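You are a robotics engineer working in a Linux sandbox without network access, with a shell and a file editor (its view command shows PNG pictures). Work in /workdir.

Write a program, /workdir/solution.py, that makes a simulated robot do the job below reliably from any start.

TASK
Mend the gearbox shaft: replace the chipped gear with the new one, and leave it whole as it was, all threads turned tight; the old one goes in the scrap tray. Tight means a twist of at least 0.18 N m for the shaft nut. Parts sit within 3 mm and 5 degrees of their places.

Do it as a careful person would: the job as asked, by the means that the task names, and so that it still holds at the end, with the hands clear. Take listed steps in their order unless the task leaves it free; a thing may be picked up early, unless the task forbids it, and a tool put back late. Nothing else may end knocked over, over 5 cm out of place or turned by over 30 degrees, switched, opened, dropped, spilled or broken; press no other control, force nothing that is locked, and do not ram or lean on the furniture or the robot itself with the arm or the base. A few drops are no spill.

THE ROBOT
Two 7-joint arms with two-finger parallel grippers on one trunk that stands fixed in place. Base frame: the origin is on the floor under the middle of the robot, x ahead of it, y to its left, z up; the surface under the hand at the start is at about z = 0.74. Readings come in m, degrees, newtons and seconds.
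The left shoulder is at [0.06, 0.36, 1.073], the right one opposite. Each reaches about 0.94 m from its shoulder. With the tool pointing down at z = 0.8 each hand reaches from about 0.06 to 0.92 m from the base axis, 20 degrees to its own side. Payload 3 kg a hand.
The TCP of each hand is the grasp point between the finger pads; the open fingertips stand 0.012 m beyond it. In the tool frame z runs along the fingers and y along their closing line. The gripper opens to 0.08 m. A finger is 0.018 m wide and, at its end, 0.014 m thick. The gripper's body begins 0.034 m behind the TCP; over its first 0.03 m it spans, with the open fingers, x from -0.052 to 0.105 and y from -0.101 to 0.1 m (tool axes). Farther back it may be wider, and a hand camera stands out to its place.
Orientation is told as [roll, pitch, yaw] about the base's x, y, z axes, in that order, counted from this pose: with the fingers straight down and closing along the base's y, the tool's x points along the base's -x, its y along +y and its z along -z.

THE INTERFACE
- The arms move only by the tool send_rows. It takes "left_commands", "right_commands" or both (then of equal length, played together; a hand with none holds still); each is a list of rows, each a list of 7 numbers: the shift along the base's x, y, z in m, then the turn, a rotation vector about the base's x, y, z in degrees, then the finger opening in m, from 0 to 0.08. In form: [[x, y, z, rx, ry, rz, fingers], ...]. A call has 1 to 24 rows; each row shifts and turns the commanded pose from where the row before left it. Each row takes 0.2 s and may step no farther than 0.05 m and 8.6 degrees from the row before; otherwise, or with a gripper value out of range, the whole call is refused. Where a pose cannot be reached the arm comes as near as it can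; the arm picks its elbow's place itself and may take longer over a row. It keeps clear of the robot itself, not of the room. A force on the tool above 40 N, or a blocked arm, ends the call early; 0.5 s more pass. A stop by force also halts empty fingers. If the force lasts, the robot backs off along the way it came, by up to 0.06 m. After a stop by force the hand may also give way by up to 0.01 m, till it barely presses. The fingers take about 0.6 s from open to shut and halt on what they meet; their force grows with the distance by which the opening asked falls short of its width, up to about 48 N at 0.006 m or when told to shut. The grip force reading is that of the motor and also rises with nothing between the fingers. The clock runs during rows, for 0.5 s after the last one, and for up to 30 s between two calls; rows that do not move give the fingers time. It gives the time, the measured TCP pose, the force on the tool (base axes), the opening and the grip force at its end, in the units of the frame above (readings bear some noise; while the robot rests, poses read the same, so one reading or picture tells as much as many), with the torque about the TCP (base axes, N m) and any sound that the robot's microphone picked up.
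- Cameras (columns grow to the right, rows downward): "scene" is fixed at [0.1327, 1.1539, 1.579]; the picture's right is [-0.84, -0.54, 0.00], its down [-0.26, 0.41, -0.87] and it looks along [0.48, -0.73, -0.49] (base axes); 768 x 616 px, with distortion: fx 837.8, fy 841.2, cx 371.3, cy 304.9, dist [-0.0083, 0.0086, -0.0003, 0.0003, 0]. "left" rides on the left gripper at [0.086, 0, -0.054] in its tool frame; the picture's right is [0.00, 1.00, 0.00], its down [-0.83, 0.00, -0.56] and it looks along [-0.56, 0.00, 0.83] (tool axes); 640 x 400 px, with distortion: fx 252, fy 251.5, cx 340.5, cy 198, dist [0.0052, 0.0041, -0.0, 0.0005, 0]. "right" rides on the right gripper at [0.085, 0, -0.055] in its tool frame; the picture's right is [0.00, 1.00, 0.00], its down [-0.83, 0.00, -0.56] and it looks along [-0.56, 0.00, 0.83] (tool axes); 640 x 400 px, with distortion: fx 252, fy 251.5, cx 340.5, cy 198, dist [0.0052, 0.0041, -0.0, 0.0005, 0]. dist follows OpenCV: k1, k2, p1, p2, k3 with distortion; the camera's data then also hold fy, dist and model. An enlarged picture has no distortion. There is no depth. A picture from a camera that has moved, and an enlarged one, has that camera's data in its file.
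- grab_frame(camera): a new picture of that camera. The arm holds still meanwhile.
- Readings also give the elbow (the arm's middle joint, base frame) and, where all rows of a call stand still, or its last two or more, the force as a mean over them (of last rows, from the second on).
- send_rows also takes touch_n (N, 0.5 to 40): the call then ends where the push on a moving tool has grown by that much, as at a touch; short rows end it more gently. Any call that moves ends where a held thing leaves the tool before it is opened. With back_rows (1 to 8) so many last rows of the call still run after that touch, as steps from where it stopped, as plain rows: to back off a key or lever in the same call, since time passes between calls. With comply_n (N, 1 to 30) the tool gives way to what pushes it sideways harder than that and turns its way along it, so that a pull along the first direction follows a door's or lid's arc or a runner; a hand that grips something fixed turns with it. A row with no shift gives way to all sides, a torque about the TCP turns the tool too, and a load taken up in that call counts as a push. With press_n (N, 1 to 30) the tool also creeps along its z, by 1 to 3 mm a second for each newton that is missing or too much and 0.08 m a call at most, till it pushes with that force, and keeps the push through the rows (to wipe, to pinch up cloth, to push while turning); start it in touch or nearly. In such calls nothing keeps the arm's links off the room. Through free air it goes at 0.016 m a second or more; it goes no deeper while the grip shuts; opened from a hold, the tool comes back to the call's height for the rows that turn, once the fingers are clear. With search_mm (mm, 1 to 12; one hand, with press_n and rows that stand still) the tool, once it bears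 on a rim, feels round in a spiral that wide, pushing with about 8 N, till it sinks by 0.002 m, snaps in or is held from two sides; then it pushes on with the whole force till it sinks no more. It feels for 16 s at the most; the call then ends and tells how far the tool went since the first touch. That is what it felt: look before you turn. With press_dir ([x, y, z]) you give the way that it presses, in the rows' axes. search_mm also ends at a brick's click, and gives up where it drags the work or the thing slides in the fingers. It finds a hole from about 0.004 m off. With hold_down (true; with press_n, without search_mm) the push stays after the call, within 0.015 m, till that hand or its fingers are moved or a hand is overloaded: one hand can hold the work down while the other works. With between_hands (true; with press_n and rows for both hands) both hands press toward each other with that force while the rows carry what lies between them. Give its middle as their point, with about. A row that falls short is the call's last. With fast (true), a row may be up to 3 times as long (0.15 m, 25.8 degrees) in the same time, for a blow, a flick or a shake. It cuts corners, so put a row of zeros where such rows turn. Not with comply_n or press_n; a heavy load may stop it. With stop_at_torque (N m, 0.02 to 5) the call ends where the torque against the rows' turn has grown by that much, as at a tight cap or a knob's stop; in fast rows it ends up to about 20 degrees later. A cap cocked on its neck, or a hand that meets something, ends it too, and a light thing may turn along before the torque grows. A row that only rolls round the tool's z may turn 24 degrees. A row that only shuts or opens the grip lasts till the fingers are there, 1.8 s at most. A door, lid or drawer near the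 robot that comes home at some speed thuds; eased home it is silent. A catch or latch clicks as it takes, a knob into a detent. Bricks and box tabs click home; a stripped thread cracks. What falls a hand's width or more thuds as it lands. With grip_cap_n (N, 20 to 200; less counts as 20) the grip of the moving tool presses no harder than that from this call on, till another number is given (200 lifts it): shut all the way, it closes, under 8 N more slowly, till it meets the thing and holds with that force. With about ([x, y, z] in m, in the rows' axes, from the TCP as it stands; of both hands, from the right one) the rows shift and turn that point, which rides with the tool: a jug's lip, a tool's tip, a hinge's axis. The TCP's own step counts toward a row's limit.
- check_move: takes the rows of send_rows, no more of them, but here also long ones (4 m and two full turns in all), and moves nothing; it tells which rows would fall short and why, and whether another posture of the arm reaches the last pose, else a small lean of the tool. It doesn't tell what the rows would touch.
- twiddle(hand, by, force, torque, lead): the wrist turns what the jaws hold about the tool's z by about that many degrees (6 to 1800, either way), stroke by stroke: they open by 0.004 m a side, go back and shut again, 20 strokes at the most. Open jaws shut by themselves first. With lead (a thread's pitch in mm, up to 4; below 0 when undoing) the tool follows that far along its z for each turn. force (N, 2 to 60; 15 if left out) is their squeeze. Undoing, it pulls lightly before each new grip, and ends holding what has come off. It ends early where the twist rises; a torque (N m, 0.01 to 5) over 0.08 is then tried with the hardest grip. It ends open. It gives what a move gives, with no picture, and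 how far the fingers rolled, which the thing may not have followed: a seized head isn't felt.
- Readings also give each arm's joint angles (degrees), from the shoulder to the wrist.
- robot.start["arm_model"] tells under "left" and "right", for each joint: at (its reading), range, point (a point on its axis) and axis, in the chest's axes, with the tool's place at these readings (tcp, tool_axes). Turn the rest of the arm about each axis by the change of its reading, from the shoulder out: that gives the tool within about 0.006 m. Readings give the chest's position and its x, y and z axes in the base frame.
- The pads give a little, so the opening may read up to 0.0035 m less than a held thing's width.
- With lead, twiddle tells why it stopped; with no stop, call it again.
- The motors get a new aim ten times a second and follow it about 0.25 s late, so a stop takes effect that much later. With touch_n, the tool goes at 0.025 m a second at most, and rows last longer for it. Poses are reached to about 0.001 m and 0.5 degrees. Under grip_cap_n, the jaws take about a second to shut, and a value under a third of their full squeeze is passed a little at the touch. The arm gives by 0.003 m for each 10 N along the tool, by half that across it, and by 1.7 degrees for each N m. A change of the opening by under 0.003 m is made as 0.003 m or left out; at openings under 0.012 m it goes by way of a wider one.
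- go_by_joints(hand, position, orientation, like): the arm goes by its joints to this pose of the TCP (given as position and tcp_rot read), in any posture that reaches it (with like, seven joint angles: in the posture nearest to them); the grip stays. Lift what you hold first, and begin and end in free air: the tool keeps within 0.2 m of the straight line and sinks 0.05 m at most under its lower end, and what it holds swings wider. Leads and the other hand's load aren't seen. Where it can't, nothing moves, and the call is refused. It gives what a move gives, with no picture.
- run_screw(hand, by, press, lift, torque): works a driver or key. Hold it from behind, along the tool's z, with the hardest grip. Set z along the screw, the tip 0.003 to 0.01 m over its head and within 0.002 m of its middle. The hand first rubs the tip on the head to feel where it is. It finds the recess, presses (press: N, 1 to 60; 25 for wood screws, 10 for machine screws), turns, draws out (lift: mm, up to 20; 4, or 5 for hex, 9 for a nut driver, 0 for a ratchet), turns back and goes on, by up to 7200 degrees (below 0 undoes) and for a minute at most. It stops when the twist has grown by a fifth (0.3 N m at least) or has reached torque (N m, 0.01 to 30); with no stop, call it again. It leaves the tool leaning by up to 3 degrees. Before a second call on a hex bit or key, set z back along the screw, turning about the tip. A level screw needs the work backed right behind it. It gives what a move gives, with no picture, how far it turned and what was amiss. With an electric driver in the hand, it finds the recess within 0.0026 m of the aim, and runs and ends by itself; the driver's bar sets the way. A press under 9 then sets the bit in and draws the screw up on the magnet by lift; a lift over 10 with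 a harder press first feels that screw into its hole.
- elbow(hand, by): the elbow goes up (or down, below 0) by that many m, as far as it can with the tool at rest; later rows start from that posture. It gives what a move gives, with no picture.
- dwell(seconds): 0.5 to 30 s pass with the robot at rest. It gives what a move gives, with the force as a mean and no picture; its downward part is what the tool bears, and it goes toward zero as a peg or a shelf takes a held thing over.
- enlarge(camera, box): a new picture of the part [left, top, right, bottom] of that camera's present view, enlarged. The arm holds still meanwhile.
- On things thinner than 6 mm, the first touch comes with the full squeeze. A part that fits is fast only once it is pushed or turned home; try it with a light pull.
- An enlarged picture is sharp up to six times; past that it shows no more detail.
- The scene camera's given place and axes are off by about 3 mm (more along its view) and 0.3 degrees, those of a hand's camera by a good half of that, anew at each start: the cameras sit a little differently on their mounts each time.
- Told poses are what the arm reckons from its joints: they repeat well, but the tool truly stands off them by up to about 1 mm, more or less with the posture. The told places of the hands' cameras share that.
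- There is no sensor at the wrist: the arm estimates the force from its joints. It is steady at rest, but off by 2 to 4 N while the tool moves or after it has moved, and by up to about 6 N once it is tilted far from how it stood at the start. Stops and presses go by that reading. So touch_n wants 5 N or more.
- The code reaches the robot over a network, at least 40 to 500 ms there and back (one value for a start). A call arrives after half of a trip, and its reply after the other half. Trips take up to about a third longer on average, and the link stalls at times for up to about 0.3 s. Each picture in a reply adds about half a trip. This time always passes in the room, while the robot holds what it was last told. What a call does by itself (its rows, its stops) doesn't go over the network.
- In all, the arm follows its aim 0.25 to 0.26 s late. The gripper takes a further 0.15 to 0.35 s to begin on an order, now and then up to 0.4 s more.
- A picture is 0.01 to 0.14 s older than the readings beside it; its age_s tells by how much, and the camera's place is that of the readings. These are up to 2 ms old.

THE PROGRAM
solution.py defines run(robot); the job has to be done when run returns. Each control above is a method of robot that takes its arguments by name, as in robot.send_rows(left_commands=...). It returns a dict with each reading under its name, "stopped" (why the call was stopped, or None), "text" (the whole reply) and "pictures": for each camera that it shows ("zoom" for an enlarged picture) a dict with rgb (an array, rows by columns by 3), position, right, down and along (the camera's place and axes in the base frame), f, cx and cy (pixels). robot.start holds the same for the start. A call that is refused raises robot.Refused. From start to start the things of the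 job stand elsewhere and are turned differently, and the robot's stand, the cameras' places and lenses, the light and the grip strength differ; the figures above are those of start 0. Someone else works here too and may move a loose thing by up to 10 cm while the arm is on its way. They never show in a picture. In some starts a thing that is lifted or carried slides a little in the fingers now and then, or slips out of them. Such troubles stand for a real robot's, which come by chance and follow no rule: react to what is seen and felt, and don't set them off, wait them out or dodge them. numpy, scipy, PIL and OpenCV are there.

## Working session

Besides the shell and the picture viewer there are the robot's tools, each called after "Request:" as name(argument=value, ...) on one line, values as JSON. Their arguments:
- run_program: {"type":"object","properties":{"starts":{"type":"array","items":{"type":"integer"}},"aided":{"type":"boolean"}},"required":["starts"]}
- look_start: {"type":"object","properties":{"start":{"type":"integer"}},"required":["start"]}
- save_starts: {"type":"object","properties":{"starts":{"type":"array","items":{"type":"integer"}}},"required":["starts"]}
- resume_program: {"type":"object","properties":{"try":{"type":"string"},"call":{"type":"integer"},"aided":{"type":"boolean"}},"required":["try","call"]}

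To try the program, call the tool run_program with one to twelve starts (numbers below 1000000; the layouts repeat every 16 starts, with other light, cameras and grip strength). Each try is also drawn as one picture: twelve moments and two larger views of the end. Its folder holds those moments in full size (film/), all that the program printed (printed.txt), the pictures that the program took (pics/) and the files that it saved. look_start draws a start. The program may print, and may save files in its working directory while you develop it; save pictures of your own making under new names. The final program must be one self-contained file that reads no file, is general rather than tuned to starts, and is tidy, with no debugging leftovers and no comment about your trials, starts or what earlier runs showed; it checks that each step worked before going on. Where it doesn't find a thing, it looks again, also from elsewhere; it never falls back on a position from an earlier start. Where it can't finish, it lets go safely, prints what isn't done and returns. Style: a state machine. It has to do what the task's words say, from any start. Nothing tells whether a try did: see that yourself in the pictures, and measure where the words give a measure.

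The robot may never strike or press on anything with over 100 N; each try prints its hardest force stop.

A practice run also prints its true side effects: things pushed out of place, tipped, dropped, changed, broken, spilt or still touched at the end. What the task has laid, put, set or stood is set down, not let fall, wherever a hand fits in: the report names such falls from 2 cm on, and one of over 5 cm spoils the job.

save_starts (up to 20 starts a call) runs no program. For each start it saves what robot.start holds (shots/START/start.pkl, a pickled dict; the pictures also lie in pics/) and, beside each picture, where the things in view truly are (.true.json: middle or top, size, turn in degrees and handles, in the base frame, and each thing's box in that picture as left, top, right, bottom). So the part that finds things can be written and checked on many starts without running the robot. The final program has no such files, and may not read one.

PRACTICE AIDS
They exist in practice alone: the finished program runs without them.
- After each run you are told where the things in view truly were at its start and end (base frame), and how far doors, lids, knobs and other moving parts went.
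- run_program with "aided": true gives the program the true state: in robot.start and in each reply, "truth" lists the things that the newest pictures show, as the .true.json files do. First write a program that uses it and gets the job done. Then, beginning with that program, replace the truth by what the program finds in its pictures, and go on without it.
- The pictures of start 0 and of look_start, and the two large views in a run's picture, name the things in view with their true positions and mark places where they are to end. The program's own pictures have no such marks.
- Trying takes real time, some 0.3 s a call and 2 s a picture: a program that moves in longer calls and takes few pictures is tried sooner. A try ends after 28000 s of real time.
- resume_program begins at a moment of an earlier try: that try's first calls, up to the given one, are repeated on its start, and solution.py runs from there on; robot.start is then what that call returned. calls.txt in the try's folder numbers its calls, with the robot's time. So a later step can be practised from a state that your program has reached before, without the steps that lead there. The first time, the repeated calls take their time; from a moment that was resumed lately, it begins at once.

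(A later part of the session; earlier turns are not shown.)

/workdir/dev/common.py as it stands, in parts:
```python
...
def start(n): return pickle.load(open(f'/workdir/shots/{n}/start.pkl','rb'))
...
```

```bash
cd /workdir && sed -n 1,310p src/40_job.py
```

```text
# ----------------------------------------------------------------------------------- the job

LEAN = 42.0             # the gripper's body passes beside the shaft at this tilt
TILTS = tuple(np.arange(0.0, LEAN + 1, 3.0))
PITCH = 0.0015
BARE_SEAT = 0.069       # height of what stays on the shaft
SAFE_GAP = 0.011
SPACING = 0.105         # between parts on the table
TIGHT = 0.35            # N m, well over the 0.18 asked for, as the reading is rough


@dataclass
class Grip:
    arm: Arm
    azimuth: float
    tilt: float
    offset: np.ndarray      # from the middle of the part's top to the TCP
    merit: float = 0.0


class Job:
    """Each state is a method that does one step, checks it, and returns the name of the next state."""
    STATES = ("survey", "sight", "choose", "search", "unscrew", "pull_off", "park", "scrap", "fetch", "drag",
              "slide_on", "press", "screw", "recover", "give_up", "finish")

    def __init__(self, robot):
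        self.robot = robot
        self.arms = [Arm(robot, "left"), Arm(robot, "right")]
        self.main = None        # the arm that works at the shaft
        self.parts = make_parts()
        self.nut, self.bearing, self.hub, self.small, self.spacer, self.old, self.new = self.parts
        self.part = None        # the one that the present state deals with
        self.held = None        # its Grip, while it is in a hand
        self.table = self.tray = self.shaft = self.spline_yaw = None
        self.tight = False
        self.setbacks = 0

    def run(self):
        state = "survey"
        while state:
            try:
                state = getattr(self, state)()
            except (Setback, self.robot.Refused) as trouble:
                print(f"{state}: {trouble}")
                self.setbacks += 1
                if state in ("give_up", "finish"):
                    return
                state = "recover" if self.setbacks < 15 and self.tray is not None else "give_up"

    # ---- what is where

    def seat(self, part):
        return at_height(self.shaft, TABLE + part.seat)

    def seated(self, part):
        return part.place == "shaft" and part.top[2] - self.seat(part)[2] < 0.002

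    def stack_top(self):
        """The top of what is on the shaft under the present part."""
        tops = [p.top[2] for p in self.parts if p.place == "shaft" and p is not self.part]
        return at_height(self.shaft, max(tops + [TABLE + BARE_SEAT]))

    @property
    def work_azimuth(self):
        return self.main.model.bearing(self.shaft) + 10 * self.main.side

    @property
    def work_tilt(self):
        return 0.0 if self.part in (self.nut, self.bearing) else LEAN

    def posts(self):
        """Everything that stands in the way of the present part, as upright cylinders."""
        x, y, _ = self.shaft
        posts = [(x, y, r, TABLE + h) for r, h in ((0.008, 0.163), (0.012, 0.147), (0.03, 0.069), (0.036, 0.049))]
        posts += [(x + dx, y + dy, 0.012, TABLE + 0.008)
                  for dx in np.linspace(-0.045, 0.045, 5) for dy in np.linspace(-0.05, 0.05, 5)]
        posts += [(*p.top[:2], p.width / 2, p.top[2]) for p in self.parts
                  if p is not self.part and p.place in ("shaft", "table", "tray")]
        for a, b in zip(self.tray, np.roll(self.tray, 1, axis=0)):
            posts += [(*p[:2], 0.004, p[2]) for p in np.linspace(a, b, 12)]
        return posts + self.table.posts()

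    def use(self, arm):
        for other in self.arms:
            if other is not arm:
                other.rest()
        return arm

    def overlook(self, point):
        near = self.main and self.main.model.reach(point) < 0.87
        arm = self.use(self.main if near else min(self.arms, key=lambda a: a.model.reach(point)))
        arm.overlook(point)
        return arm

    def tiles(self, first):
        """Places from which the whole table is seen closely, beginning with the given one."""
        rest = grid((0.66, -0.6), (0.9, 0.81), 0.2, TABLE).reshape(-1, 3)
        rest = [p for p in rest if self.table.bare[norm(self.table.points - p) < 0.08].any()]
        return [at_height(first, TABLE)] + sorted(rest, key=lambda p: norm(p - first))

    def locate_tray(self, near):
        for tile in self.tiles(near):
            corners = find_tray(self.overlook(tile).frame(), tile)
            if corners is not None and norm((corners.mean(0) - tile)[:2]) > 0.04:
                corners = find_tray(self.overlook(corners.mean(0)).frame(), tile)
            if corners is not None:
                self.tray = corners
                return
        raise Setback("the scrap tray is not to be seen")

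    def note(self, view, seen):
        """Record a sighting of the present part."""
        self.part.top = seen.top
        self.part.yaw = hub_yaw(view, seen.top) if self.part is self.hub else seen.yaw

    def look_at_shaft(self):
        """See the height and turn of the present part, one of the upper ones on the shaft."""
        arm, part = self.use(self.main), self.part
        arm.travel(self.shaft - 0.022 * heading(self.work_azimuth), self.work_azimuth, LEAN, 0.08)
        top = at_height(self.shaft, part.top[2])
        view = arm.look(top, 0.05)
        seen = fit_outline(view, part.rims, top, 0.005, (0.0, -0.005, 0.005))
        if seen.support < 0.4:
            raise Setback(f"the {part.name} is not seen on the shaft")
        self.note(view, seen)

    def feel_shaft(self):
        """Sink the fingertips beside the shaft onto the stack; True if the present part is on it."""
        arm, part = self.use(self.main), self.part
        under = self.stack_top()[2]
        arm.travel(self.shaft - 0.004 * heading(self.work_azimuth), self.work_azimuth, LEAN,
                   0.022 if part is self.nut else 0.028)
        rise = arm.feel_down(under + 0.015 - 0.003) - 0.003
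        arm.to_height(arm.CRUISE, step=0.015)
        if rise > 0.005:
            part.place, part.top = "shaft", at_height(self.shaft, under + rise)
        return rise > 0.005

    def look_on_table(self, arm, near):
        """Look closely for the present part near that place, lying on the table or on something."""
        part, view = self.part, arm.look(near, 0.055)
        doubt = 0.025 * (view.eye[2] - near[2])
        seen = fit_outline(view, part.rims, near, 0.02, (0.0, doubt, -doubt))
        if seen.support < 0.5 or seen.weakest < 0.3:
            return False
        if seen.top[2] < TABLE + part.height + 0.001 + doubt / 2:
            seen.top = view.onto(seen.top, TABLE + part.height)
        self.note(view, seen)
        return True

    def look_in_hand(self):
        """Check that the part is still held, and see how it sits in the fingers now."""
        arm, part = self.held.arm, self.part
        self.check_hold()
        view = arm.look(arm.position - self.held.offset, 0.042)
        seen = fit_outline(view, part.rims, arm.position - self.held.offset, 0.008, (0.0, -0.004, -0.008),
                           arm.azimuth + 90 if part is self.nut else None)
        if seen.support > 0.3:
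            self.note(view, seen)
            self.held.offset = arm.position - seen.top

    def check_hold(self):
        if not -0.009 < self.held.arm.opening - self.part.width < 0.004:
            raise Setback(f"the {self.part.name} is not in the fingers")

    # ---- planning

    def best_grip(self, top, uses, phase=None, opening=None, hook=0, least=SAFE_GAP):
        """The roomiest way to have the fingers at the present part when its top is there, or None.

        uses holds pairs of an arm and its allowed tilts. phase fixes the azimuth to a sixth of a turn.
        With hook (1 or -1), that finger's tip is in the bore.
        """
        best, posts = None, self.posts()
        for arm, tilts in uses:
            bearing = arm.model.bearing(top)
            swings = np.arange(-20.0, 121, 10)
            if phase is not None:
                swings = wrap(arm.side * (phase - bearing), 60) + np.arange(0, 121, 60)
            swing, tilt = (a.ravel() for a in np.meshgrid(swings, tilts))
            azimuth = bearing + arm.side * swing
            offset = self.part.grip_offset(azimuth, tilt)
            if hook:
                offset = -0.002 * UP - attitude(azimuth, tilt) @ [-0.004, hook * 0.047, 0.01]
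            room = arm.model.room(top + offset, azimuth, tilt, opening or self.part.gape, posts)
            merit = np.where(room > least, np.minimum(room, 0.025) - 5e-5 * abs(swing - 10), -1)
            if phase is not None and self.part is self.hub:     # its three keys go back as they were if they can
                merit += 0.03 * ((room > least) & (abs(wrap(azimuth - phase, 120)) < 1))
            i = merit.argmax()
            if merit[i] > (best.merit if best else -1):
                best = Grip(arm, azimuth[i], tilt[i], offset[i], merit[i])
        return best

    def tray_grip(self, uses):
        top = at_height(self.tray.mean(0), TABLE + 0.004 + self.part.height)
        return top, self.best_grip(top, uses, opening=self.part.width + 0.006, least=0.003)

    def final_hold(self):
        """The arm and tilt with which the present part gets to where it belongs."""
        if self.part is not self.old:
            return self.main, self.work_tilt
        _, grip = self.tray_grip([(arm, TILTS) for arm in self.arms])
        if not grip:
            raise Setback("the scrap tray is out of reach")
        return grip.arm, grip.tilt

    def free_spot(self, then=None):
        """A place for the held part, where an arm and tilt named by then can take it up again.

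        Parts that come off first go farthest, so that none is carried over another.
        """
        part, held = self.part, self.held
        spots = grid((0.5, -0.8), (1.0, 0.8), 0.015, TABLE + part.height).reshape(-1, 3)
        spots = spots[self.table.margin(spots) > 0.06]
        others = [(p.top, SPACING) for p in self.parts if p.place == "table"]
        for centre, distance in others + [(self.shaft, 0.15), (self.tray.mean(0), 0.145)]:
            spots = spots[norm((spots - centre)[:, :2]) > distance]
        posts = self.posts()
        for arm, tilt in [(held.arm, held.tilt)] + ([then] if then else []):
            if len(spots):
                azimuths, tilts = arm.model.bearing(spots) + 10 * arm.side, np.full(len(spots), tilt)
                places = spots + part.grip_offset(azimuths, tilts)
                spots = spots[arm.model.room(places, azimuths, tilts, part.gape, posts) > SAFE_GAP + 0.004]
        if not len(spots):
            raise Setback(f"there is no room to set the {part.name} down")
        between_arms = self.main.side * (spots - self.shaft)[:, 1] < 0
        unwanted = ~between_arms if then else between_arms | (norm(spots - self.new.top) < 0.16)
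        spots = spots[np.argsort(norm(spots - self.shaft) + 0.3 * unwanted)]
        for _ in range(sum(p.place == "shaft" for p in self.parts[:5]) * (self.old.place == "shaft")):
            farther = spots[norm(spots - spots[0]) > SPACING]
            spots = farther if len(farther) else spots
        return spots[0]

    # ---- handling

    def grasp(self, grip, top):
        """Sink round the present part from above and shut the fingers on it."""
        arm, part, place = grip.arm, self.part, top + grip.offset
        arm.move(at_height(place, arm.aim[2]), grip.azimuth, grip.tilt, min(arm.jaws, part.gape))
        if arm.feel_down(place[2], step=0.005) > 0.004:
            raise Setback(f"the fingers met something above the {part.name}")
        arm.settle(place)
        arm.move(jaws=0.0)
        part.place, self.held = "hand", grip
        self.check_hold()

    def carry(self, top, azimuth):
        """Bring the held part above the place."""
        held = self.held
        held.offset = turn(UP, azimuth - held.arm.azimuth) @ held.offset
        held.arm.travel(at_height(top + held.offset, TABLE), azimuth, held.tilt)
        self.check_hold()

    def set_down(self, top, azimuth, play=0.02):
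        arm, part = self.held.arm, self.part
        self.carry(top, azimuth)
        arm.to_height(top[2] + self.held.offset[2] + 0.04)
        self.look_in_hand()
        goal = top + self.held.offset
        arm.move(at_height(goal, arm.aim[2]))
        gap = arm.feel_down(goal[2] - 0.003, step=0.004)
        self.check_hold()
        if gap > 0.009:
            raise Setback(f"something is in the way under the {part.name}")
        arm.let_go(part.width + play)
        part.place, part.top, self.held = "table", top, None
        arm.to_height(arm.CRUISE)

    def set_aside(self, then=None):
        spot = self.free_spot(then)
        self.set_down(spot, self.held.arm.model.bearing(spot) + 10 * self.held.arm.side)

    def stroke(self, way):
        """The longest turn by whole flats of the nut that the wrist has room for."""
        middle = self.main.model.bearing(self.shaft) + 135 * self.main.side
        return way * 60 * ((way * (middle - self.main.azimuth) + 150) // 60)

    def grasp_nut(self, way):
        """Take the nut on the shaft from above, with the wrist wound back for turning it that way."""
        arm = self.main
        azimuth = self.work_azimuth + wrap(self.nut.yaw + 90 - self.work_azimuth, 60)
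        arm.travel(self.shaft, azimuth, 0.0, self.nut.gape)
        arm.follow(arm.roll(self.stroke(-way), 0.0, self.nut.gape))
        grip = Grip(arm, arm.azimuth, 0.0, self.nut.grip_offset(arm.azimuth, 0.0))
        self.grasp(grip, at_height(self.shaft, self.nut.top[2]))

    def regrip_nut(self, way):
        arm = self.main
        height = max(self.nut.top[2], self.seat(self.nut)[2]) + self.nut.grip_offset(0.0, 0.0)[2]
        turn_back = arm.roll(self.stroke(-way), 0.0, arm.jaws)
        arm.follow([(at_height(self.shaft, height), *rest) for _, *rest in turn_back])
        arm.move(jaws=0.0)
        self.check_hold()

    # ---- states

    def survey(self):
        """Map the table and find the shaft and the tray."""
        views = [View(picture) for picture in self.robot.start["pictures"].values()]
        for x in (0.78, 0.66):
            views += [self.overlook(np.array([x, y, TABLE])).frame() for y in (-0.15, 0.5)]
            for plate in Table(views).plates():
                arm, top = self.overlook(plate), plate + self.bearing.seat * UP
                seen = fit_outline(arm.look(top, 0.06), self.bearing.rims[:1], top, 0.035)
                if seen.support > 0.4:
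                    self.shaft, self.table = seen.top, Table(views + [arm.frame()])
                    self.locate_tray(np.array([x, -0.15, TABLE]))
                    self.table.clear(self.shaft, 0.085)
                    self.table.clear(self.tray.mean(0), 0.1)
                    self.main = min(self.arms, key=lambda a: a.model.reach(self.shaft))
```

```bash
cd /workdir && sed -n 310,600p src/40_job.py; cat dev/hooks.py; cat dev/rs.sh dev/ed.py dev/lg.sh dev/sb.sh
```

```text
                    self.main = min(self.arms, key=lambda a: a.model.reach(self.shaft))
                    return "sight"
        raise Setback("the shaft is not to be seen")

    def sight(self):
        """See the bearing from several sides: that gives the shaft's axis and the camera's true place."""
        arm, rows, sightings = self.use(self.main), [], []
        for swing, tilt in ((200, 0.0), (110, 0.0), (20, 0.0), (0, LEAN)):
            arm.travel(self.shaft, self.work_azimuth + swing * arm.side, tilt, 0.08)
            seen = fit_outline(arm.look(self.shaft, 0.04), self.bearing.rims[:1], self.shaft)
            if seen.support > 0.3:
                weight = 2 if tilt else 1
                rows.append(weight * np.c_[np.eye(3), -arm.axes])
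                sightings.append(weight * (seen.top - arm.axes @ arm.mount_error))
        if len(rows) < 3:
            raise Setback("the bearing is not clearly seen")
        rows.append([[0, 0, 1, 0, 0, 0]])
        sightings.append([TABLE + self.bearing.seat])
        solution = np.linalg.lstsq(np.vstack(rows), np.concatenate(sightings), rcond=None)[0]
        self.shaft, arm.mount_error = solution[:3], solution[3:]
        for part in self.parts:
            part.top = self.seat(part)
        return "choose"

    def choose(self):
        """Decide from where the parts are what comes next."""
        for self.part in self.parts:
            if self.part.place == "unknown":
                return "search"
        if self.old.place != "tray":
            self.part = next(p for p in self.parts if p.place in ("hand", "shaft") or p is self.old)
            if self.part.place == "shaft":
                return "unscrew" if self.part is self.nut else "pull_off"
            if self.part.place == "hand":
                return "scrap" if self.part is self.old else "park"
            return "fetch"
        for self.part in (self.new, self.spacer, self.small, self.hub, self.bearing, self.nut):
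            if self.part.place != "shaft":
                return "slide_on" if self.part.place == "hand" else "fetch"
            if self.part is self.nut and not self.tight:
                return "screw"
            if not self.seated(self.part):
                return {self.bearing: "press", self.nut: "unscrew"}.get(self.part, "pull_off")
        return "finish"

    def search(self):
        """Find the present part on the table or in the tray."""
        part = self.part
        alike = [p.top for p in self.parts if p is not part and p.rims == part.rims and p.place != "unknown"]
        for tile in self.tiles(part.top):
            arm, near = self.overlook(tile), tile + (part.height + 0.01) * UP
            view, tried = arm.look(near, 0.155), alike + [self.stack_top()]
            for _ in range(3):
                guess = fit_outline(view, part.rims, near, 0.12, (-0.01, 0.0, 0.01), avoid=tried)
                tried.append(guess.top)
                if guess.support > 0.2 and self.look_on_table(arm, view.onto(guess.top, near[2])):
                    inside = cv2.pointPolygonTest(np.float32(self.tray[:, :2]), part.top[:2], True) > 0.02
                    part.place = "tray" if part is self.old and inside else "table"
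                    self.table.clear(part.top, 0.045)
                    return "choose"
        print(f"the {part.name} is not to be found")
        return "give_up"

    def unscrew(self):
        """Turn the nut stroke by stroke until a light pull lifts it."""
        arm, nut, self.tight = self.main, self.nut, False
        self.look_at_shaft()
        self.grasp_nut(1)
        for _ in range(20):
            angle = self.stroke(1)
            if not arm.follow(arm.roll(angle, PITCH * angle / 360, 0.0)[1:]):
                raise Setback("the nut does not turn")
            nut.top = nut.top + PITCH * angle / 360 * UP
            before = arm.position[2]
            arm.to_height(before + 0.004)
            self.check_hold()
            if arm.position[2] - before > 0.003 and arm.to_height(arm.CRUISE - 0.01, step=0.005, touch_n=12):
                self.check_hold()
                return "choose"
            arm.let_go(0.046)
            self.regrip_nut(1)
        raise Setback("the nut does not come off")

    def pull_off(self):
        """Draw the topmost part up off the shaft."""
        arm, part = self.use(self.main), self.part
        if part is self.hub and self.spline_yaw is None:
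            self.look_at_shaft()
            self.spline_yaw = part.yaw
        azimuth, tilt = self.work_azimuth, self.work_tilt
        grip = Grip(arm, azimuth, tilt, part.grip_offset(azimuth, tilt))
        arm.travel(self.shaft + grip.offset, azimuth, tilt, part.width + 0.009 if part is self.bearing else part.gape)
        self.grasp(grip, self.seat(part) if self.seated(part) else part.top)
        if part is self.bearing:    # turning it to and fro eases its press fit
            for swing in (70, 0):
                arm.move(arm.aim + 0.011 * UP, azimuth + swing * arm.side, touch_n=33)
        for _ in range(3):
            self.check_hold()
            if arm.to_height(arm.CRUISE, step=0.005, touch_n=25):
                self.check_hold()
                return "choose"
        raise Setback(f"the {part.name} sticks on the shaft")

    def park(self):
        self.set_aside()
        return "choose"

    def scrap(self):
        """Set the chipped gear into the tray, or down where it can be taken so that it gets there."""
        top, grip = self.tray_grip([(self.held.arm, [self.held.tilt])])
        if grip:
            self.set_down(top, grip.azimuth, 0.006)
            self.locate_tray(top)
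            return "search"
        self.set_aside(self.final_hold())
        return "choose"

    def fetch(self):
        """Pick the present part up from the table, by way of a handier place if need be."""
        part, then = self.part, self.final_hold()
        for _ in range(3):
            flats = part.yaw + 90 if part is self.nut else None
            splines = self.work_azimuth + part.yaw - self.spline_yaw if part is self.hub else flats
            direct = self.best_grip(part.top, [(then[0], then[1:])], splines)
            grip = direct or self.best_grip(part.top, [(arm, TILTS) for arm in self.arms], flats)
            if not grip:
                return "drag"
            if self.approach(grip):
                break
        self.grasp(grip, part.top)
        grip.arm.to_height(grip.arm.CRUISE)
        self.check_hold()
        if not direct:
            self.set_aside(then)
        return "choose"

    def approach(self, grip):
        """Hover over the present part and look at it. True if it lies as the grip was planned for."""
        arm, part = self.use(grip.arm), self.part
        hover, expected, yaw = part.top + grip.offset + 0.04 * UP, part.top, part.yaw
        if norm(arm.aim - hover) > 0.03 or abs(arm.azimuth - grip.azimuth) > 15:
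            arm.travel(hover, grip.azimuth, grip.tilt, 0.08)
        arm.move(hover, grip.azimuth, grip.tilt, step=0.025)
        if not self.look_on_table(arm, part.top):
            raise Setback(f"the {part.name} is not where it was")
        turned = part in (self.nut, self.hub) and abs(wrap(part.yaw - yaw, 60)) > 2
        return norm(part.top - expected) < 0.004 and not turned

    def drag(self):
        """Hook a fingertip into the bore and draw the part to where the fingers get round it."""
        part, posts = self.part, self.posts()
        hooks = [self.best_grip(part.top, [(arm, TILTS) for arm in self.arms], opening=0.08, hook=side, least=0.005)
                 for side in (1, -1)]
        if not any(hooks):
            raise Setback(f"the {part.name} is out of reach")
        grip = max(filter(None, hooks), key=lambda g: g.merit)
        arm = grip.arm
        self.approach(grip)
        place = part.top + grip.offset
        ways = heading(np.arange(0, 360, 20.0))[:, None] * np.linspace(0.01, 0.07, 7)[:, None]
        ends = (at_height(part.top, TABLE) + ways).reshape(-1, 3)
        clear = Kinematics.gap(ends[:, None], part.width / 2, posts)
        room = arm.model.room(place + ways.reshape(-1, 3), np.full(len(ends), grip.azimuth),
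                              np.full(len(ends), grip.tilt), 0.08, posts)
        passable = ((room > 0.004) & (clear > min(0, clear[::7].max() - 0.004))).reshape(ways.shape[:2]).cumprod(1)
        merit = np.minimum(np.minimum(clear, self.table.margin(ends) - 0.02), 0.06) - 0.3 * abs(arm.model.reach(ends) - 0.75)
        if not passable.any():
            raise Setback(f"the {part.name} is hemmed in")
        way = ways.reshape(-1, 3)[(merit + passable.ravel()).argmax()]
        arm.settle(at_height(place, arm.position[2]))
        arm.feel_down(place[2] - 0.001)
        arm.move(arm.aim + way, step=0.005, touch_n=12)
        part.top = at_height(arm.position - grip.offset, TABLE + part.height) - 0.05 * way
        arm.move(arm.aim - 0.05 * way)
        arm.to_height(arm.CRUISE)
        self.setbacks += 1
        return "fetch"

    def slide_on(self):
        """Lower the held part over the shaft as far as it slides."""
        arm, part = self.main, self.part
        azimuth = self.work_azimuth
        self.carry(self.shaft, azimuth)
        if part is self.nut:
            self.held.offset = turn(UP, self.stroke(1)) @ self.held.offset
            arm.follow(arm.roll(self.stroke(1), 0.0, 0.0))
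        stand = {self.bearing: 0.0115, self.nut: 0.0105}.get(part, 0.0)
        for _ in range(4):
            arm.to_height(TABLE + 0.169 + part.height + self.held.offset[2], step=0.005)
            self.look_in_hand()
            twist = wrap(self.spline_yaw - part.yaw, 60) if part is self.hub else 0.0
            self.held.offset = turn(UP, twist) @ self.held.offset
            goal = self.seat(part) + self.held.offset + stand * UP
            arm.move(arm.aim + at_height(goal - arm.position, 0), arm.azimuth + twist)
            gap = arm.feel_down(goal[2] - 0.004) - 0.004
            self.check_hold()
            if gap < 0.002:
                break
        else:
            raise Setback(f"the {part.name} does not go onto the shaft")
        part.top = arm.position - self.held.offset
        if part is self.nut:
            return "screw"
        arm.let_go(part.gape)
        part.place, self.held = "shaft", None
        arm.to_height(arm.CRUISE, step=0.015)
        return "choose"

    def press(self):
        """Push the bearing home with the fingertips, one on each side of the thread."""
        arm = self.main
        arm.travel(self.shaft, self.work_azimuth + 20 * arm.side, 0.0, 0.022)
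        arm.to_height(self.seat(self.bearing)[2] + 0.012 - 0.019, step=0.003, touch_n=33)
        arm.to_height(arm.CRUISE, step=0.015)
        self.bearing.top = self.seat(self.bearing) + 0.003 * UP
        self.look_at_shaft()
        if not self.seated(self.bearing):
            raise Setback("the bearing is not home")
        return "choose"

    def screw(self):
        """Run the nut down and turn it tight."""
        arm, nut = self.main, self.nut
        if nut.place == "shaft":
            self.look_at_shaft()
            self.grasp_nut(-1)
        arm.to_height(arm.position[2] - 0.0015)
        for _ in range(22):
            angle, idle = self.stroke(-1), arm.twist
            ran = arm.follow(arm.roll(angle, PITCH * angle / 360, 0.0)[1:], stop_at_torque=TIGHT)
            self.check_hold()
            for _ in range(0 if ran else 6):
                if arm.twist - idle < TIGHT + 0.15:
                    arm.move(azimuth=arm.azimuth - 0.8)
            nut.top, loaded = nut.top + PITCH * angle / 360 * ran * UP, arm.twist
            arm.let_go(0.046)
            if not ran and loaded - arm.twist > TIGHT:
                break
            self.regrip_nut(-1)
        else:
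            raise Setback("the nut does not come tight")
        nut.place, self.held, self.tight = "shaft", None, True
        arm.to_height(arm.CRUISE, step=0.015)
        self.look_at_shaft()
        if not self.seated(nut):
            raise Setback("the nut is tight but not down")
        return "choose"

    def recover(self):
        """Free the hand and find out where the present part is."""
        part = self.part
        if part is None:
            return "sight"
        if self.held and self.held.arm.opening > part.width - 0.009:
            arm = self.held.arm
            if arm.to_height(arm.CRUISE, step=0.005, touch_n=12):
                self.set_aside()
                return "choose"
        if self.held:
            part.top = self.held.arm.position
        for arm in self.arms:
            if arm.aim[2] < arm.CRUISE + 0.01:
                arm.let_go(part.gape)
                arm.to_height(arm.CRUISE, step=0.01)
        part.place, self.held = "unknown", None
        if norm((part.top - self.shaft)[:2]) < 0.05:
            self.feel_shaft()
        return "choose"

    def give_up(self):
        """Put down what is held and tell what is left to do."""
        undone = [f"the {p.name} is not in its place" for p in self.parts
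                  if p is not self.old and (p.top is None or not self.seated(p))]
        undone += ["the chipped gear is not in the scrap tray"] * (self.old.place != "tray")
        undone += ["the nut has not been tightened"] * (not self.tight)
        print("Not done: " + "; ".join(undone))
        if self.held:
            self.held.arm.feel_down(TABLE + 0.014, step=0.005)
            self.held.arm.let_go(self.part.gape)
        return "finish"

    def finish(self):
        for arm in self.arms:
            arm.rest()


def run(robot):
    Job(robot).run()


# ======================= development hooks =======================
import time as _time
np.set_printoptions(precision=4, suppress=True, linewidth=200)
_T = {}; _clock = [0.0]; _n = [0]; _p = [0, 0]; _log = open('log.txt', 'w')
def LOG(*a): print(f'[{_n[0]} {_clock[0]:.0f}]', *a, file=_log, flush=True)
class _Spy:
    def __init__(s, r): s.r = r; s.start = r.start; s.Refused = r.Refused; s.truth(r.start)
    def truth(s, o):
        for t in o.get('truth') or []:
            if 'centre' in t and not (t['name'] in ('synchro hub', 'brass synchro ring') and .78 < t['centre'][2] < .81 and t['tilt'] == 0 and 'large gear' in _T and np.hypot(*(np.array(t['centre']) - _T['large gear']['centre'])[:2]) < .005):
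                _T[t['name'].replace('black ', '')] = dict(t, n=_n[0])
    def __getattr__(s, name):
        def call(**k):
            o = getattr(s.r, name)(**k); _n[0] += 1; _clock[0] = o.get('clock', _clock[0])
            if name in ('enlarge', 'grab_frame'): s.truth(o); _p[0] += 1; _p[1] = _p[0]
            for h in ('left', 'right'):
                if h + '_commands' in k or k.get('hand') == h:
                    extra = [l[:130] for l in o['text'].split('\n') if not l.startswith(('left_', 'right_', 'chest', 'clock')) and 'joints allow' not in l and 'stops so far' not in l]
                    rows = np.array(k.get(h + '_commands', [[0] * 7]))
                    LOG('   .', h[0], len(rows), 'd', (rows[:, :3].sum(0) * 1000).round(1), rows[:, 5].sum().round(), 'p', np.array(o[h + '_position']), 'f', o[h + '_ft_force'], 'tz', o[h + '_wrist_torque'][2], 'o', o[h + '_opening'], o[h + '_grasp_force'], 'q', np.round(o[h + '_joint angles']).astype(int), *(['!!'] + extra if extra else []))
            return o
        return call
_fit = fit_outline
_J = [None, None]
def fit_outline(view, rims, top, *a, **k):
    s = _fit(view, rims, top, *a, **k); name = _J[0].part.name if _J[0].part else 'ball bearing'; t = _T.get(name); e = ''
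    if t and t['n'] == _n[0]: e = f"ERR {((s.top - [*t['centre'][:2], t['foot_top_z'][1]]) * 1000).round(1)} yaw {t['yaw']} tilt {t['tilt']}"
    LOG(f' fit #{_p[1]}', name, s.top, 'moved', ((s.top - top) * 1000).round(1), f'yaw {s.yaw:.1f} sup {s.support:.2f}/{s.weakest:.2f}', e)
    with open('fits.txt', 'a') as f: print(repr(dict(k=_p[1], name=name, eye=view.eye.tolist(), top=top.tolist(), a=[np.array(x).tolist() for x in a], truth=t if t and t['n'] == _n[0] else None, state=_J[1], held=bool(_J[0].held))), file=f)
    return s
def _wrap(name):
    f = getattr(Job, name)
    def g(self, *a, **k):
        _J[:] = self, name; LOG('STATE', name, self.part.name if self.part else '')
        if name not in ('choose', 'survey'): _dump(self, name)
        try: return f(self, *a, **k)
        except Setback as e: LOG('SETBACK', e); raise
        finally:
            if name == 'sight': LOG(' shaft', self.shaft, 'mount', self.main.mount_error * 1000, self.main.hand)
    setattr(Job, name, g)
for _s in Job.STATES: _wrap(_s)
_run = run
def run(robot):
    t = _time.time()
    try: (_resume if _RESUME else _run)(_Spy(robot))
    finally: print(f'calls {_n[0]} sim {_clock[0]:.0f} real {_time.time() - t:.0f}')
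import pickle as _pk, io as _io, zlib as _zl, base64 as _b64
class _P(_pk.Pickler):
    def persistent_id(s, o):
        if isinstance(o, _Spy): return 'robot'
        if isinstance(o, type) and globals().get(o.__name__) is o and o.__name__ != 'Rotation': return o.__name__
class _U(_pk.Unpickler):
    def persistent_load(s, k): return s.robot if k == 'robot' else globals()[k]
def _dump(job, name):
    for a in job.arms: a.lens.rgb = None
    b = _io.BytesIO(); _P(b).dump(job.__dict__)
    with open('states.txt', 'a') as f: print(_n[0], name, job.part.name.replace(' ', '_') if job.part else '-', _b64.b64encode(_zl.compress(b.getvalue())).decode(), file=f)
_RESUME = None
def _resume(robot):
    n, name, _, blob = _RESUME.split(); _n[0] = int(n)
    u = _U(_io.BytesIO(_zl.decompress(_b64.b64decode(blob)))); u.robot = robot; old = u.load()
    init = Arm.__init__; Arm.__init__ = lambda *a: None
    job = Job(robot); Arm.__init__ = init
    job.__dict__.update(old)
    for p, q in zip(job.parts, make_parts()):
        for k, v in q.__dict__.items():
            if k not in p.__dict__ or k in ('width', 'height', 'seat', 'tips', 'rims'): setattr(p, k, v)
    Job.survey = lambda self: name
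    job.run()
#!/bin/bash
# rs.sh RUN : list states ; rs.sh RUN CALL [extra dev files]: build for resuming there
IFS=. read a b <<< "$1"; d=$(ls -d /workdir/runs/$(printf %03d $a)_start${b:-*} | head -1)
if [ -z "$2" ]; then cut -d' ' -f1-3 $d/states.txt | tr '\n' ';'; echo; exit; fi
c=$2; shift; shift
/workdir/build.sh hooks "$@"; echo "_RESUME = '$(grep "^$c " $d/states.txt | head -1)'" >> /workdir/solution.py; echo $(basename $d) $(grep "^$c " $d/states.txt | head -1 | cut -d' ' -f1-3)
def ed(f,*pairs):
    import glob
    p=glob.glob(f'/workdir/src/{f}*')[0] if isinstance(f,int) else f;s=open(p).read()
    for a,b in zip(pairs[::2],pairs[1::2]):
        assert s.count(a)>=1,('missing',a)
        assert s.count(a)==1,('many',a)
        s=s.replace(a,b)
    open(p,'w').write(s)
def sub(f,name,new):
    "replace a whole def (method or function)"
    import glob,re
    p=glob.glob(f'/workdir/src/{f}*')[0];s=open(p).read()
    m=re.search(r'^( *)def '+name+r'\(.*\n(?:(?:\1 +.*)?\n)*',s,re.M);assert m,name
    tail=m.group(0)[len(m.group(0).rstrip('\n')):]
    open(p,'w').write(s[:m.start()]+(new.strip('\n')+tail if new.strip() else '')+s[m.end():])
#!/bin/bash
# lg.sh RUN : short log ; lg.sh RUN a b : full log of calls a..b
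IFS=. read a b <<< "$1"; d=$(ls -d /workdir/runs/$(printf %03d $a)_start${b:-*} | head -1)
if [ -z "$2" ]; then grep -vE "^\[[0-9 ]*\]    \. [^!]*$|STATE choose" $d/log.txt | sed -E 's/\] +fit/] fit/; s/ +/ /g; s/ f \[.*!!/ !!/' | cut -c1-190
else awk -v a=$2 -v b=$3 '{n=substr($1,2)+0} n>=a&&n<=b' $d/log.txt | grep -v "STATE choose" | sed -E 's/ +/ /g; s/, / /g' | cut -c1-${4:-220}; fi
#!/bin/bash
# sb.sh RUN PATTERN before after [nth] : log round a setback
IFS=. read a b <<< "$1"; d=$(ls -d /workdir/runs/$(printf %03d $a)_start${b:-*} | head -1)
n=$(grep -n "SETBACK.*$2" $d/log.txt | sed -n "${5:-1}p" | cut -d: -f1); echo "== $1"
sed -n "$((n-$3)),$((n+$4))p" $d/log.txt | grep -v "STATE choose" | sed -E 's/ +/ /g; s/, / /g; s/\[ /[/g; s/ \((left|right) hand\)//; s/the force on the tool changed by as much as was asked/TOUCH/; s/; the commanded pose.*//' | cut -c1-${W:-250}
```

View /workdir/v/b.png

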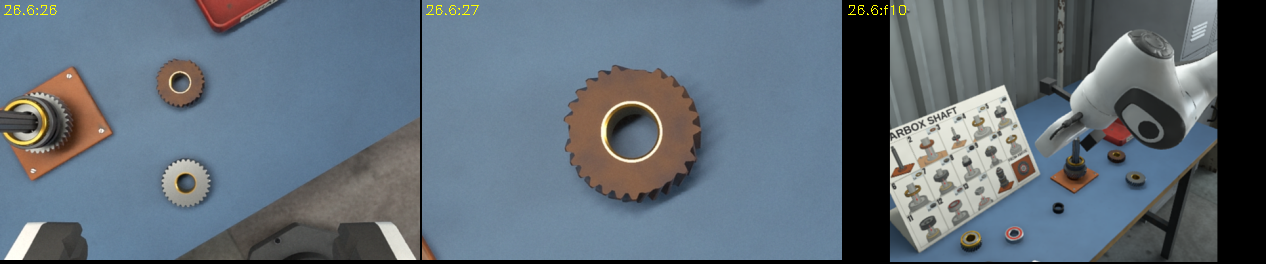

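View /workdir/start0/pics/000_scene.png

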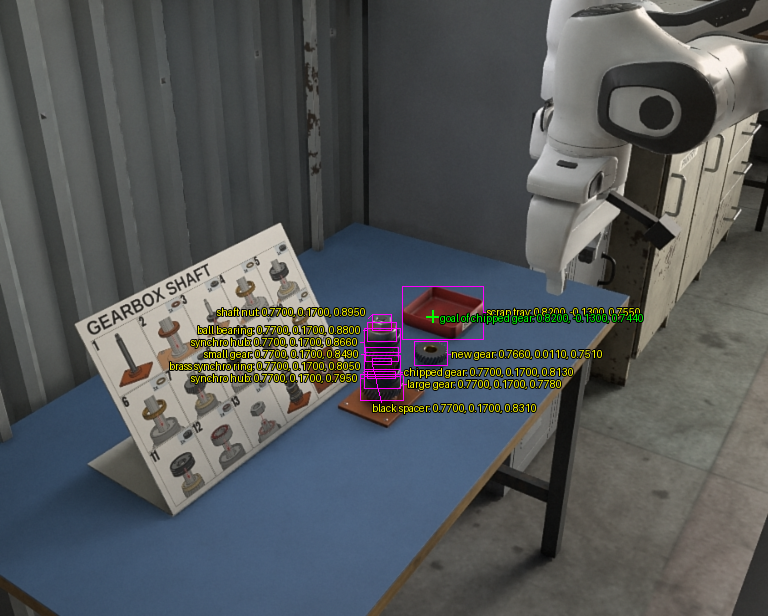

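```bash
cd /workdir && ls runs | tr '\n' ' '; cat dev/common.py dev/pv.py; ls runs/026_start1; grep -h "SETBACK" runs/026_*/log.txt | sed 's/.*SETBACK//' | sort | uniq -c | sort -rn; nproc; free -g
```

```text
002_start8 003_start8 004_start8 005_start8 006_start8 007_start8 008_start8 009_start8 010_start8 011_start8 012_start8 013_start8 015_start0 016_start0 017_start0 018_start0 018_start9 019_start0 019_start9 020_start0 020_start14 020_start2 020_start9 021_start0 022_start0 023_start14 024_start14 025_start14 026_start1 026_start11 026_start13 026_start14 026_start15 026_start2 026_start3 026_start4 026_start5 026_start6 026_start7 026_start9 import glob,json,pickle,os,sys,re
def load(upto=99):
    g={}
    exec(compile(''.join(open(f).read() for f in sorted(glob.glob('/workdir/src/*.py')) if int(os.path.basename(f)[:2])<=upto),'sol','exec'),sys.modules['__main__'].__dict__)
import numpy as np,cv2
np.set_printoptions(precision=4,suppress=True,linewidth=200)
def pic(f):
    f=f.replace('.png','')
    d=json.load(open(f+'.json'));d['rgb']=cv2.imread(f+'.png')[...,::-1];return d
def start(n): return pickle.load(open(f'/workdir/shots/{n}/start.pkl','rb'))
def sheet(ims,cols,out='v/a.png',labels=None):
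    ims=[np.ascontiguousarray(np.clip(i,0,255).astype(np.uint8)) for i in ims]
    ims=[np.ascontiguousarray(np.dstack([i]*3)) if i.ndim==2 else i for i in ims]
    if labels:
        for i,l in zip(ims,labels):cv2.putText(i,str(l),(3,14),0,.45,(255,255,0),1)
    h=max(i.shape[0] for i in ims);w=max(i.shape[1] for i in ims);ims=[np.pad(i,((0,h-i.shape[0]+2),(0,w-i.shape[1]+2),(0,0))) for i in ims]
    while len(ims)%cols:ims.append(ims[0]*0)
    cv2.imwrite(out,np.vstack([np.hstack(ims[i:i+cols]) for i in range(0,len(ims),cols)])[...,::-1])
def rdir(r):
    a,_,b=str(r).partition('.');return sorted(glob.glob(f'/workdir/runs/{int(a):03d}_start{b or "*"}'))[0]
def picfile(r,k):
    fs=sorted((f for f in glob.glob(rdir(r)+'/pics/*.png') if not os.path.basename(f).startswith('000')),key=lambda f:int(os.path.basename(f).split('_')[0]))
    return fs[k-1]
def mount(r):
    m=re.search(r'mount \[(.*?)\]',open(rdir(r)+'/log.txt').read());return np.array(m.group(1).split(),float)/1000
CAM=np.array([[0,1,0],[-.8267,0,-.5626],[-.5626,0,.8267]])
def RV(r,k,m=None):
    v=sys.modules['__main__'].View(pic(picfile(r,k)));v.eye=v.eye+v.axes@CAM@(mount(m or r));return v
# pv.py cols width RUN:k,k,k ...
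import sys;sys.path.insert(0,'/workdir/dev')
from common import *
if os.path.exists('/workdir/v/b.png'):os.remove('/workdir/v/b.png')
cols,w=int(sys.argv[1]),int(sys.argv[2]);ims=[];L=[]
for a in sys.argv[3:]:
    r,ks=a.split(':')
    for k in ks.split(','):
        f=sorted(glob.glob(rdir(r)+'/film/*'))[int(k[1:])] if k[0]=='f' else picfile(r,int(k))
        im=cv2.imread(f)[...,::-1];ims.append(cv2.resize(im,(w,im.shape[0]*w//im.shape[1]),interpolation=cv2.INTER_AREA));L.append(r+':'+k)
sheet(ims,cols,'/workdir/v/b.png',L)
calls.txt
film
film.png
fits.txt
log.txt
pics
printed.txt
solution.py
states.txt
     30  the fingers met something above the synchro hub
     30  the arm stopped on its way
     23  the chipped gear is out of reach
     13  the new gear is out of reach
     11  the fingers met something above the small gear
      3  the shaft nut is not where it was
      3  the chipped gear is not where it was
      2  the chipped gear is not in the fingers
      2  the ball bearing is not in the fingers
      1  the synchro hub is not where it was
      1  the synchro hub is not in the fingers
      1  the small gear is not in the fingers
      1  the shaft nut is not in the fingers
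      1  the new gear is not where it was
2
               total        used        free      shared  buff/cache   available
Mem:               3           0           3           0           0           3
Swap:              0           0           0
```

```bash
cd /workdir && W=230 dev/sb.sh 26.9 "stopped on its way" 22 3; python - <<'E'
import sys;sys.path.insert(0,'dev')
from common import *
s=start(0);print(s['arm_model']['left']['range'],s['arm_model']['right']['range'])
E
```

```text
== 26.9
[175 332] . r 14 d [0. 0. -41.] 0.0 p [0.8518 -0.1099 0.7733] f [1.2 -1.1 3.1] tz 0.06 o 0.08 0.1 q [-146 -84 136 37 43 58 -161]
[176 334] . r 13 d [10.4 -59.1 0. ] 0.0 p [0.8571 -0.1351 0.7733] f [0.5 0.3 0.9] tz -0.05 o 0.08 0.2 q [-146 -83 137 42 44 56 -165] !! stopped in row 8: TOUCH
[177 335] . r 1 d [-0.5 3. 0. ] 0.0 p [0.8571 -0.1329 0.773 ] f [0.4 -1.7 2.5] tz -0.03 o 0.0797 0.1 q [-146 -83 136 40 44 56 -164]
[178 337] . r 5 d [0. 0. 166.7] 0.0 p [0.8561 -0.132 0.9389] f [-0.5 0.0 0.3] tz -0.06 o 0.08 0.1 q [-142 -68 131 48 42 67 -166]
[178 337] STATE fetch new gear
[179 338] . r 2 d [4.2 46.7 0. ] 9.0 p [0.8611 -0.0855 0.9393] f [-0.6 -1.0 0.7] tz 0.07 o 0.08 0.1 q [-138 -68 131 49 43 59 -171]
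[180 340] . r 6 d [0. 0. -139.2] 0.0 p [0.8606 -0.0852 0.8005] f [-0.5 -1.2 1.6] tz -0.01 o 0.08 0.1 q [-141 -82 135 43 46 50 -170]
[181 340] fit #27 new gear [0.8635 -0.0869 0.7616] moved [0.8 -1.4 -0.7] yaw 3.2 sup 0.95/0.89 ERR [-0.5 0.1 -0.4] yaw -118.0 tilt 0
[182 341] . r 1 d [1.2 -1.4 0. ] 0.0 p [0.8617 -0.0868 0.7997] f [0.4 0.5 -0.6] tz -0.02 o 0.08 0.0 q [-142 -82 135 43 46 51 -170]
[183 344] . r 9 d [0. 0. -40.] 0.0 p [0.8622 -0.0872 0.7611] f [0.2 -0.2 0.9] tz -0.03 o 0.08 0.0 q [-146 -89 135 33 45 51 -167]
[184 346] . r 1 d [0. 0. 0.] 0.0 p [0.8619 -0.0869 0.76 ] f [0.6 0.2 0.8] tz -0.01 o 0.0592 47.1 q [-146 -89 135 33 45 51 -167]
[185 348] . r 6 d [0. 0. 179.2] 0.0 p [0.8621 -0.0876 0.9394] f [0.6 1.0 -1.5] tz -0.04 o 0.0592 47.0 q [-138 -69 130 48 45 60 -172]
[186 351] . r 8 d [-228.7 126.1 0. ] 26.0 p [0.6333 0.0394 0.9391] f [0.5 1.7 -2.9] tz 0.0 o 0.0592 47.0 q [-101 -39 131 104 41 36 -194]
[187 353] . r 4 d [0. 0. -139.2] 0.0 p [0.6337 0.0391 0.8005] f [0.5 0.3 -3.2] tz 0.05 o 0.0592 47.1 q [-110 -52 144 100 53 25 -202]
[188 353] fit #28 new gear [0.6353 0.0397 0.8026] moved [-0.1 -0.2 0.6] yaw 4.8 sup 0.91/0.82 ERR [-0.7 0.7 -0.4] yaw -92.0 tilt 0
[189 354] . r 1 d [0.1 0.2 0. ] 0.0 p [0.6334 0.0392 0.8007] f [0.5 0.2 -3.1] tz 0.06 o 0.0592 47.1 q [-110 -52 144 100 53 25 -202]
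[190 357] . r 11 d [0. 0. -43.6] 0.0 p [0.6338 0.0396 0.7602] f [2.8 -1.1 -1.6] tz 0.11 o 0.0592 47.0 q [-113 -56 148 98 55 22 -203] !! stopped in row 11: TOUCH
[191 358] . r 2 d [0. 0. 0.] 0.0 p [0.6335 0.0393 0.7601] f [1.9 -0.5 1.2] tz 0.11 o 0.08 0.0 q [-113 -56 148 98 55 22 -203]
[192 360] . r 6 d [0. 0. 179.8] 0.0 p [0.6337 0.04 0.9397] f [1.4 0.6 -0.2] tz -0.08 o 0.08 0.0 q [-101 -39 131 104 42 36 -194]
[192 360] STATE fetch new gear
[193 362] . r 4 d [-1.7 -1.7 0. ] 10.0 p [0.6323 0.0391 0.9413] f [-0.7 1.4 -0.8] tz -0.01 o 0.08 0.0 q [-124 -28 163 115 39 2 -208] !! right hand out of reach approached as far as the arm can: row 4 (row 4: joint 3 7 at its end (
[193 362] SETBACK the arm stopped on its way
[193 362] STATE recover new gear
[194 363] . r 2 d [0. 0. 0.] 0.0 p [0.6323 0.0394 0.941 ] f [-0.3 1.2 -0.7] tz 0.03 o 0.08 0.0 q [-124 -28 163 115 39 2 -208]
[195 363] . r 1 d [0. 0. -1.3] 0.0 p [0.6323 0.039 0.9399] f [-0.6 1.7 -0.6] tz 0.03 o 0.08 0.1 q [-125 -28 163 115 39 2 -208]
[[-164.0, 164.0], [-99.0, 99.0], [-164.0, 164.0], [6.0, 174.0], [-164.0, 164.0], [-33.0, 179.0], [-209.0, 119.0]] [[-164.0, 164.0], [-99.0, 99.0], [-164.0, 164.0], [6.0, 174.0], [-164.0, 164.0], [-33.0, 179.0], [-209.0, 119.0]]
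```

```bash
cd /workdir && for r in runs/026_* runs/020_* runs/022_*; do grep -H "left the tool" $r/log.txt | sed -E 's/runs.//; s/.log.txt//; s/ +/ /g; s/ q \[.*//' ; done; echo; grep -h -B3 -A12 "not where it was" runs/026_*/log.txt | grep -E "fit|SETBACK" | sed -E 's/ +/ /g' | cut -c1-150 | head -50
```

```text
026_start1:[222 444] . l 6 d [ 0. 0. 184.6] 0.0 p [0.8271 0.3272 0.8984] f [-0.6, 0.0, 0.1] tz 0.12 o 0.0 26.8
026_start11:[167 336] . r 6 d [ 0. 0. 181.4] 0.0 p [ 0.6931 -0.0494 0.9399] f [0.6, 0.3, 0.0] tz 0.02 o 0.0201 0.1
026_start14:[103 208] . l 8 d [ 10.1 266.3 0. ] 19.0 p [0.8362 0.297 0.9397] f [0.6, 1.6, 0.3] tz -0.04 o 0.0 27.9
026_start2:[102 198] . l 10 d [-166.7 273.8 0. ] 24.0 p [0.6039 0.4449 0.9404] f [-0.7, 1.1, 1.4] tz -0.05 o 0.0361 0.0
026_start2:[242 455] . l 6 d [ 0. 0. 182.6] 0.0 p [0.782 0.5947 0.8673] f [0.8, 0.8, 0.5] tz -0.07 o 0.0 35.0
026_start3:[79 155] . l 24 d [ 20.2 189. 7.3] -163.0 p [0.78 0.217 0.9311] f [-0.3, -2.7, -0.1] tz 0.07 o 0.0 32.9
026_start3:[95 191] . l 6 d [ 0. 0. 29.5] 0.0 p [0.7699 0.1705 0.94 ] f [-2.1, -2.1, 0.4] tz -0.08 o 0.0362 0.1
026_start3:[177 362] . r 6 d [ 0. 0. 183.6] 0.0 p [0.6932 0.0382 0.8748] f [-0.8, 0.7, -1.0] tz -0.12 o 0.0046 0.1
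026_start5:[95 188] . l 5 d [ 0. 0. -143.5] 0.0 p [0.6358 0.3847 0.8294] f [1.4, 1.5, 0.7] tz 0.22 o 0.0 32.0
026_start6:[154 352] . l 7 d [ -74.2 -203.1 0. ] -17.0 p [ 0.6936 -0.029 0.94 ] f [1.1, -1.9, 1.9] tz -0.17 o 0.0345 0.2
020_start14:[86 171] . l 24 d [-57.2 224. 7.3] -164.0 p [0.7706 0.3251 0.9378] f [-0.6, 0.2, -0.4] tz -0.13 o 0.0 33.3
020_start14:[98 194] . l 10 d [ 0. 0. 47.6] 0.0 p [0.8157 0.12 0.9255] f [-1.1, 0.9, 0.3] tz -0.16 o 0.0 35.7
020_start14:[109 213] . l 10 d [ 0. 0. 45.4] 0.0 p [0.8167 0.1196 0.93 ] f [-0.5, 1.2, 0.9] tz -0.29 o 0.001 0.1
020_start14:[122 233] . l 8 d [ 0. 0. 39.2] 0.0 p [0.8159 0.1209 0.9378] f [-0.2, 1.0, -1.5] tz -0.46 o 0.0095 0.1

[283 550] fit #45 shaft nut [0.6802 0.4143 0.7529] moved [ 0.2 -0.7 -0.1] yaw 45.0 sup 0.54/0.29 ERR [ 0.2 -0.7 -0.1] yaw 45.0 tilt 0
[283 550] SETBACK the shaft nut is not where it was
[287 558] fit #46 shaft nut [0.6808 0.4139 0.735 ] moved [ 0.8 -1.1 -28. ] yaw 45.3 sup 0.32/0.20 ERR [ 0.8 -1.1 -18. ] yaw 45.0 tilt 0
[288 558] fit #47 shaft nut [0.6813 0.4143 0.7508] moved [ 0.7 0.2 -12.2] yaw 45.0 sup 0.79/0.54 ERR [ 1.3 -0.7 -2.2] yaw 45.0 tilt 0
[291 563] fit #48 shaft nut [0.6801 0.4142 0.7527] moved [-1.2 -0.1 -0.3] yaw 44.7 sup 0.50/0.21 ERR [ 0.1 -0.8 -0.3] yaw 45.0 tilt 0
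[291 563] SETBACK the shaft nut is not where it was
[295 571] fit #49 shaft nut [0.6806 0.4137 0.7362] moved [ -0.7 -0.7 -26.8] yaw 45.1 sup 0.33/0.18 ERR [ 0.6 -1.3 -16.8] yaw 45.0 tilt 0
[296 571] fit #50 shaft nut [0.6815 0.4143 0.751 ] moved [ 0.9 0.5 -12. ] yaw 45.0 sup 0.78/0.52 ERR [ 1.5 -0.7 -2. ] yaw 45.0 tilt 0
[299 577] fit #51 shaft nut [0.6797 0.4143 0.7526] moved [-1.7 -0.1 -0.4] yaw 44.8 sup 0.52/0.23 ERR [-0.3 -0.7 -0.4] yaw 45.0 tilt 0
[299 577] SETBACK the shaft nut is not where it was
[303 584] fit #52 shaft nut [0.6807 0.4138 0.7354] moved [ -0.7 -0.5 -27.6] yaw 45.7 sup 0.30/0.14 ERR [ 0.7 -1.2 -17.6] yaw 45.0 tilt 0
[304 584] fit #53 shaft nut [0.6815 0.4143 0.7508] moved [ 0.8 0.4 -12.2] yaw 45.1 sup 0.79/0.54 ERR [ 1.5 -0.7 -2.2] yaw 45.0 tilt 0
[177 354] fit #28 chipped gear [ 0.7611 -0.0288 0.7611] moved [ 0.3 0.4 -1.2] yaw -0.0 sup 0.32/0.20 
[177 354] SETBACK the chipped gear is not where it was
[181 361] fit #29 chipped gear [0.6577 0.0626 0.728 ] moved [-103.1 91.7 -44.3] yaw 11.2 sup 0.39/0.30 
[182 361] fit #30 chipped gear [0.6619 0.0584 0.7487] moved [ -6.3 5.2 -23.6] yaw 11.2 sup 0.60/0.20 
[182 361] fit #30 chipped gear [ 0.7602 -0.0289 0.7689] moved [-0.6 0.2 -3.4] yaw 1.6 sup 0.29/0.23 
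[183 361] fit #31 chipped gear [ 0.7617 -0.0285 0.7526] moved [ 1.5 0.4 -19.7] yaw 6.4 sup 0.88/0.82 
[186 370] fit #32 chipped gear [ 0.7607 -0.0276 0.762 ] moved [-1. 0.9 -0.3] yaw 11.2 sup 0.40/0.14 
[186 370] SETBACK the chipped gear is not where it was
[190 377] fit #33 chipped gear [0.6576 0.0628 0.7279] moved [-104.1 91.3 -44.4] yaw 11.2 sup 0.45/0.43 
[191 377] fit #34 chipped gear [0.6661 0.0547 0.7663] moved [-2.2 1.3 -6. ] yaw 8.0 sup 0.54/0.09 
[191 377] fit #34 chipped gear [ 0.7605 -0.0282 0.7719] moved [-1.1 0.3 -0.4] yaw 6.4 sup 0.29/0.23 
[192 377] fit #35 chipped gear [ 0.7616 -0.0286 0.7531] moved [ 1. -0.4 -19.2] yaw 6.4 sup 0.89/0.86 
[195 386] fit #36 chipped gear [ 0.7605 -0.0286 0.7635] moved [-1. -0. 1.2] yaw 11.2 sup 0.38/0.21 
[195 386] SETBACK the chipped gear is not where it was
[199 392] fit #37 chipped gear [0.6581 0.0622 0.7292] moved [-103.4 90.8 -43.1] yaw 11.2 sup 0.37/0.27 
[200 392] fit #38 chipped gear [0.6572 0.0624 0.7291] moved [-11.3 9.2 -43.2] yaw 1.6 sup 0.75/0.50 
[200 392] SETBACK the chipped gear is out of reach
[250 464] fit #43 synchro hub [0.7976 0.572 0.7633] moved [ 21.1 -18.5 5.3] yaw -0.0 sup 0.03/0.00 ERR [-28.4 -82. 5.3] yaw -58.0 tilt 0
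[250 464] SETBACK the synchro hub is not where it was
[254 470] fit #44 synchro hub [0.827 0.6566 0.7568] moved [ 50.5 66.1 -11.2] yaw 0.0 sup 0.49/0.20 ERR [ 1. 2.6 -1.2] yaw -58.0 tilt 0
[255 470] fit #45 synchro hub [0.8271 0.6557 0.7557] moved [ 1.5 0.9 -12.3] yaw 0.0 sup 0.95/0.89 ERR [ 1.1 1.7 -2.3] yaw -58.0 tilt 0
[181 360] fit #29 new gear [0.9046 0.0913 0.7681] moved [21.2 19.3 5.8] yaw 8.0 sup 0.07/0.04 ERR [ -4.4 -26.7 6.1] yaw -108.0 tilt 0
[181 360] SETBACK the new gear is not where it was
[185 367] fit #30 new gear [0.9089 0.117 0.7679] moved [25.5 45. -4.4] yaw 0.0 sup 0.24/0.00 ERR [-0.1 -1. 5.9] yaw -108.0 tilt 0
[186 367] fit #31 new gear [0.9102 0.1175 0.7614] moved [ 2.2 0.8 -10.9] yaw 0.0 sup 0.96/0.93 ERR [ 1.2 -0.5 -0.6] yaw -108.0 tilt 0
[186 367] SETBACK the new gear is out of reach
```

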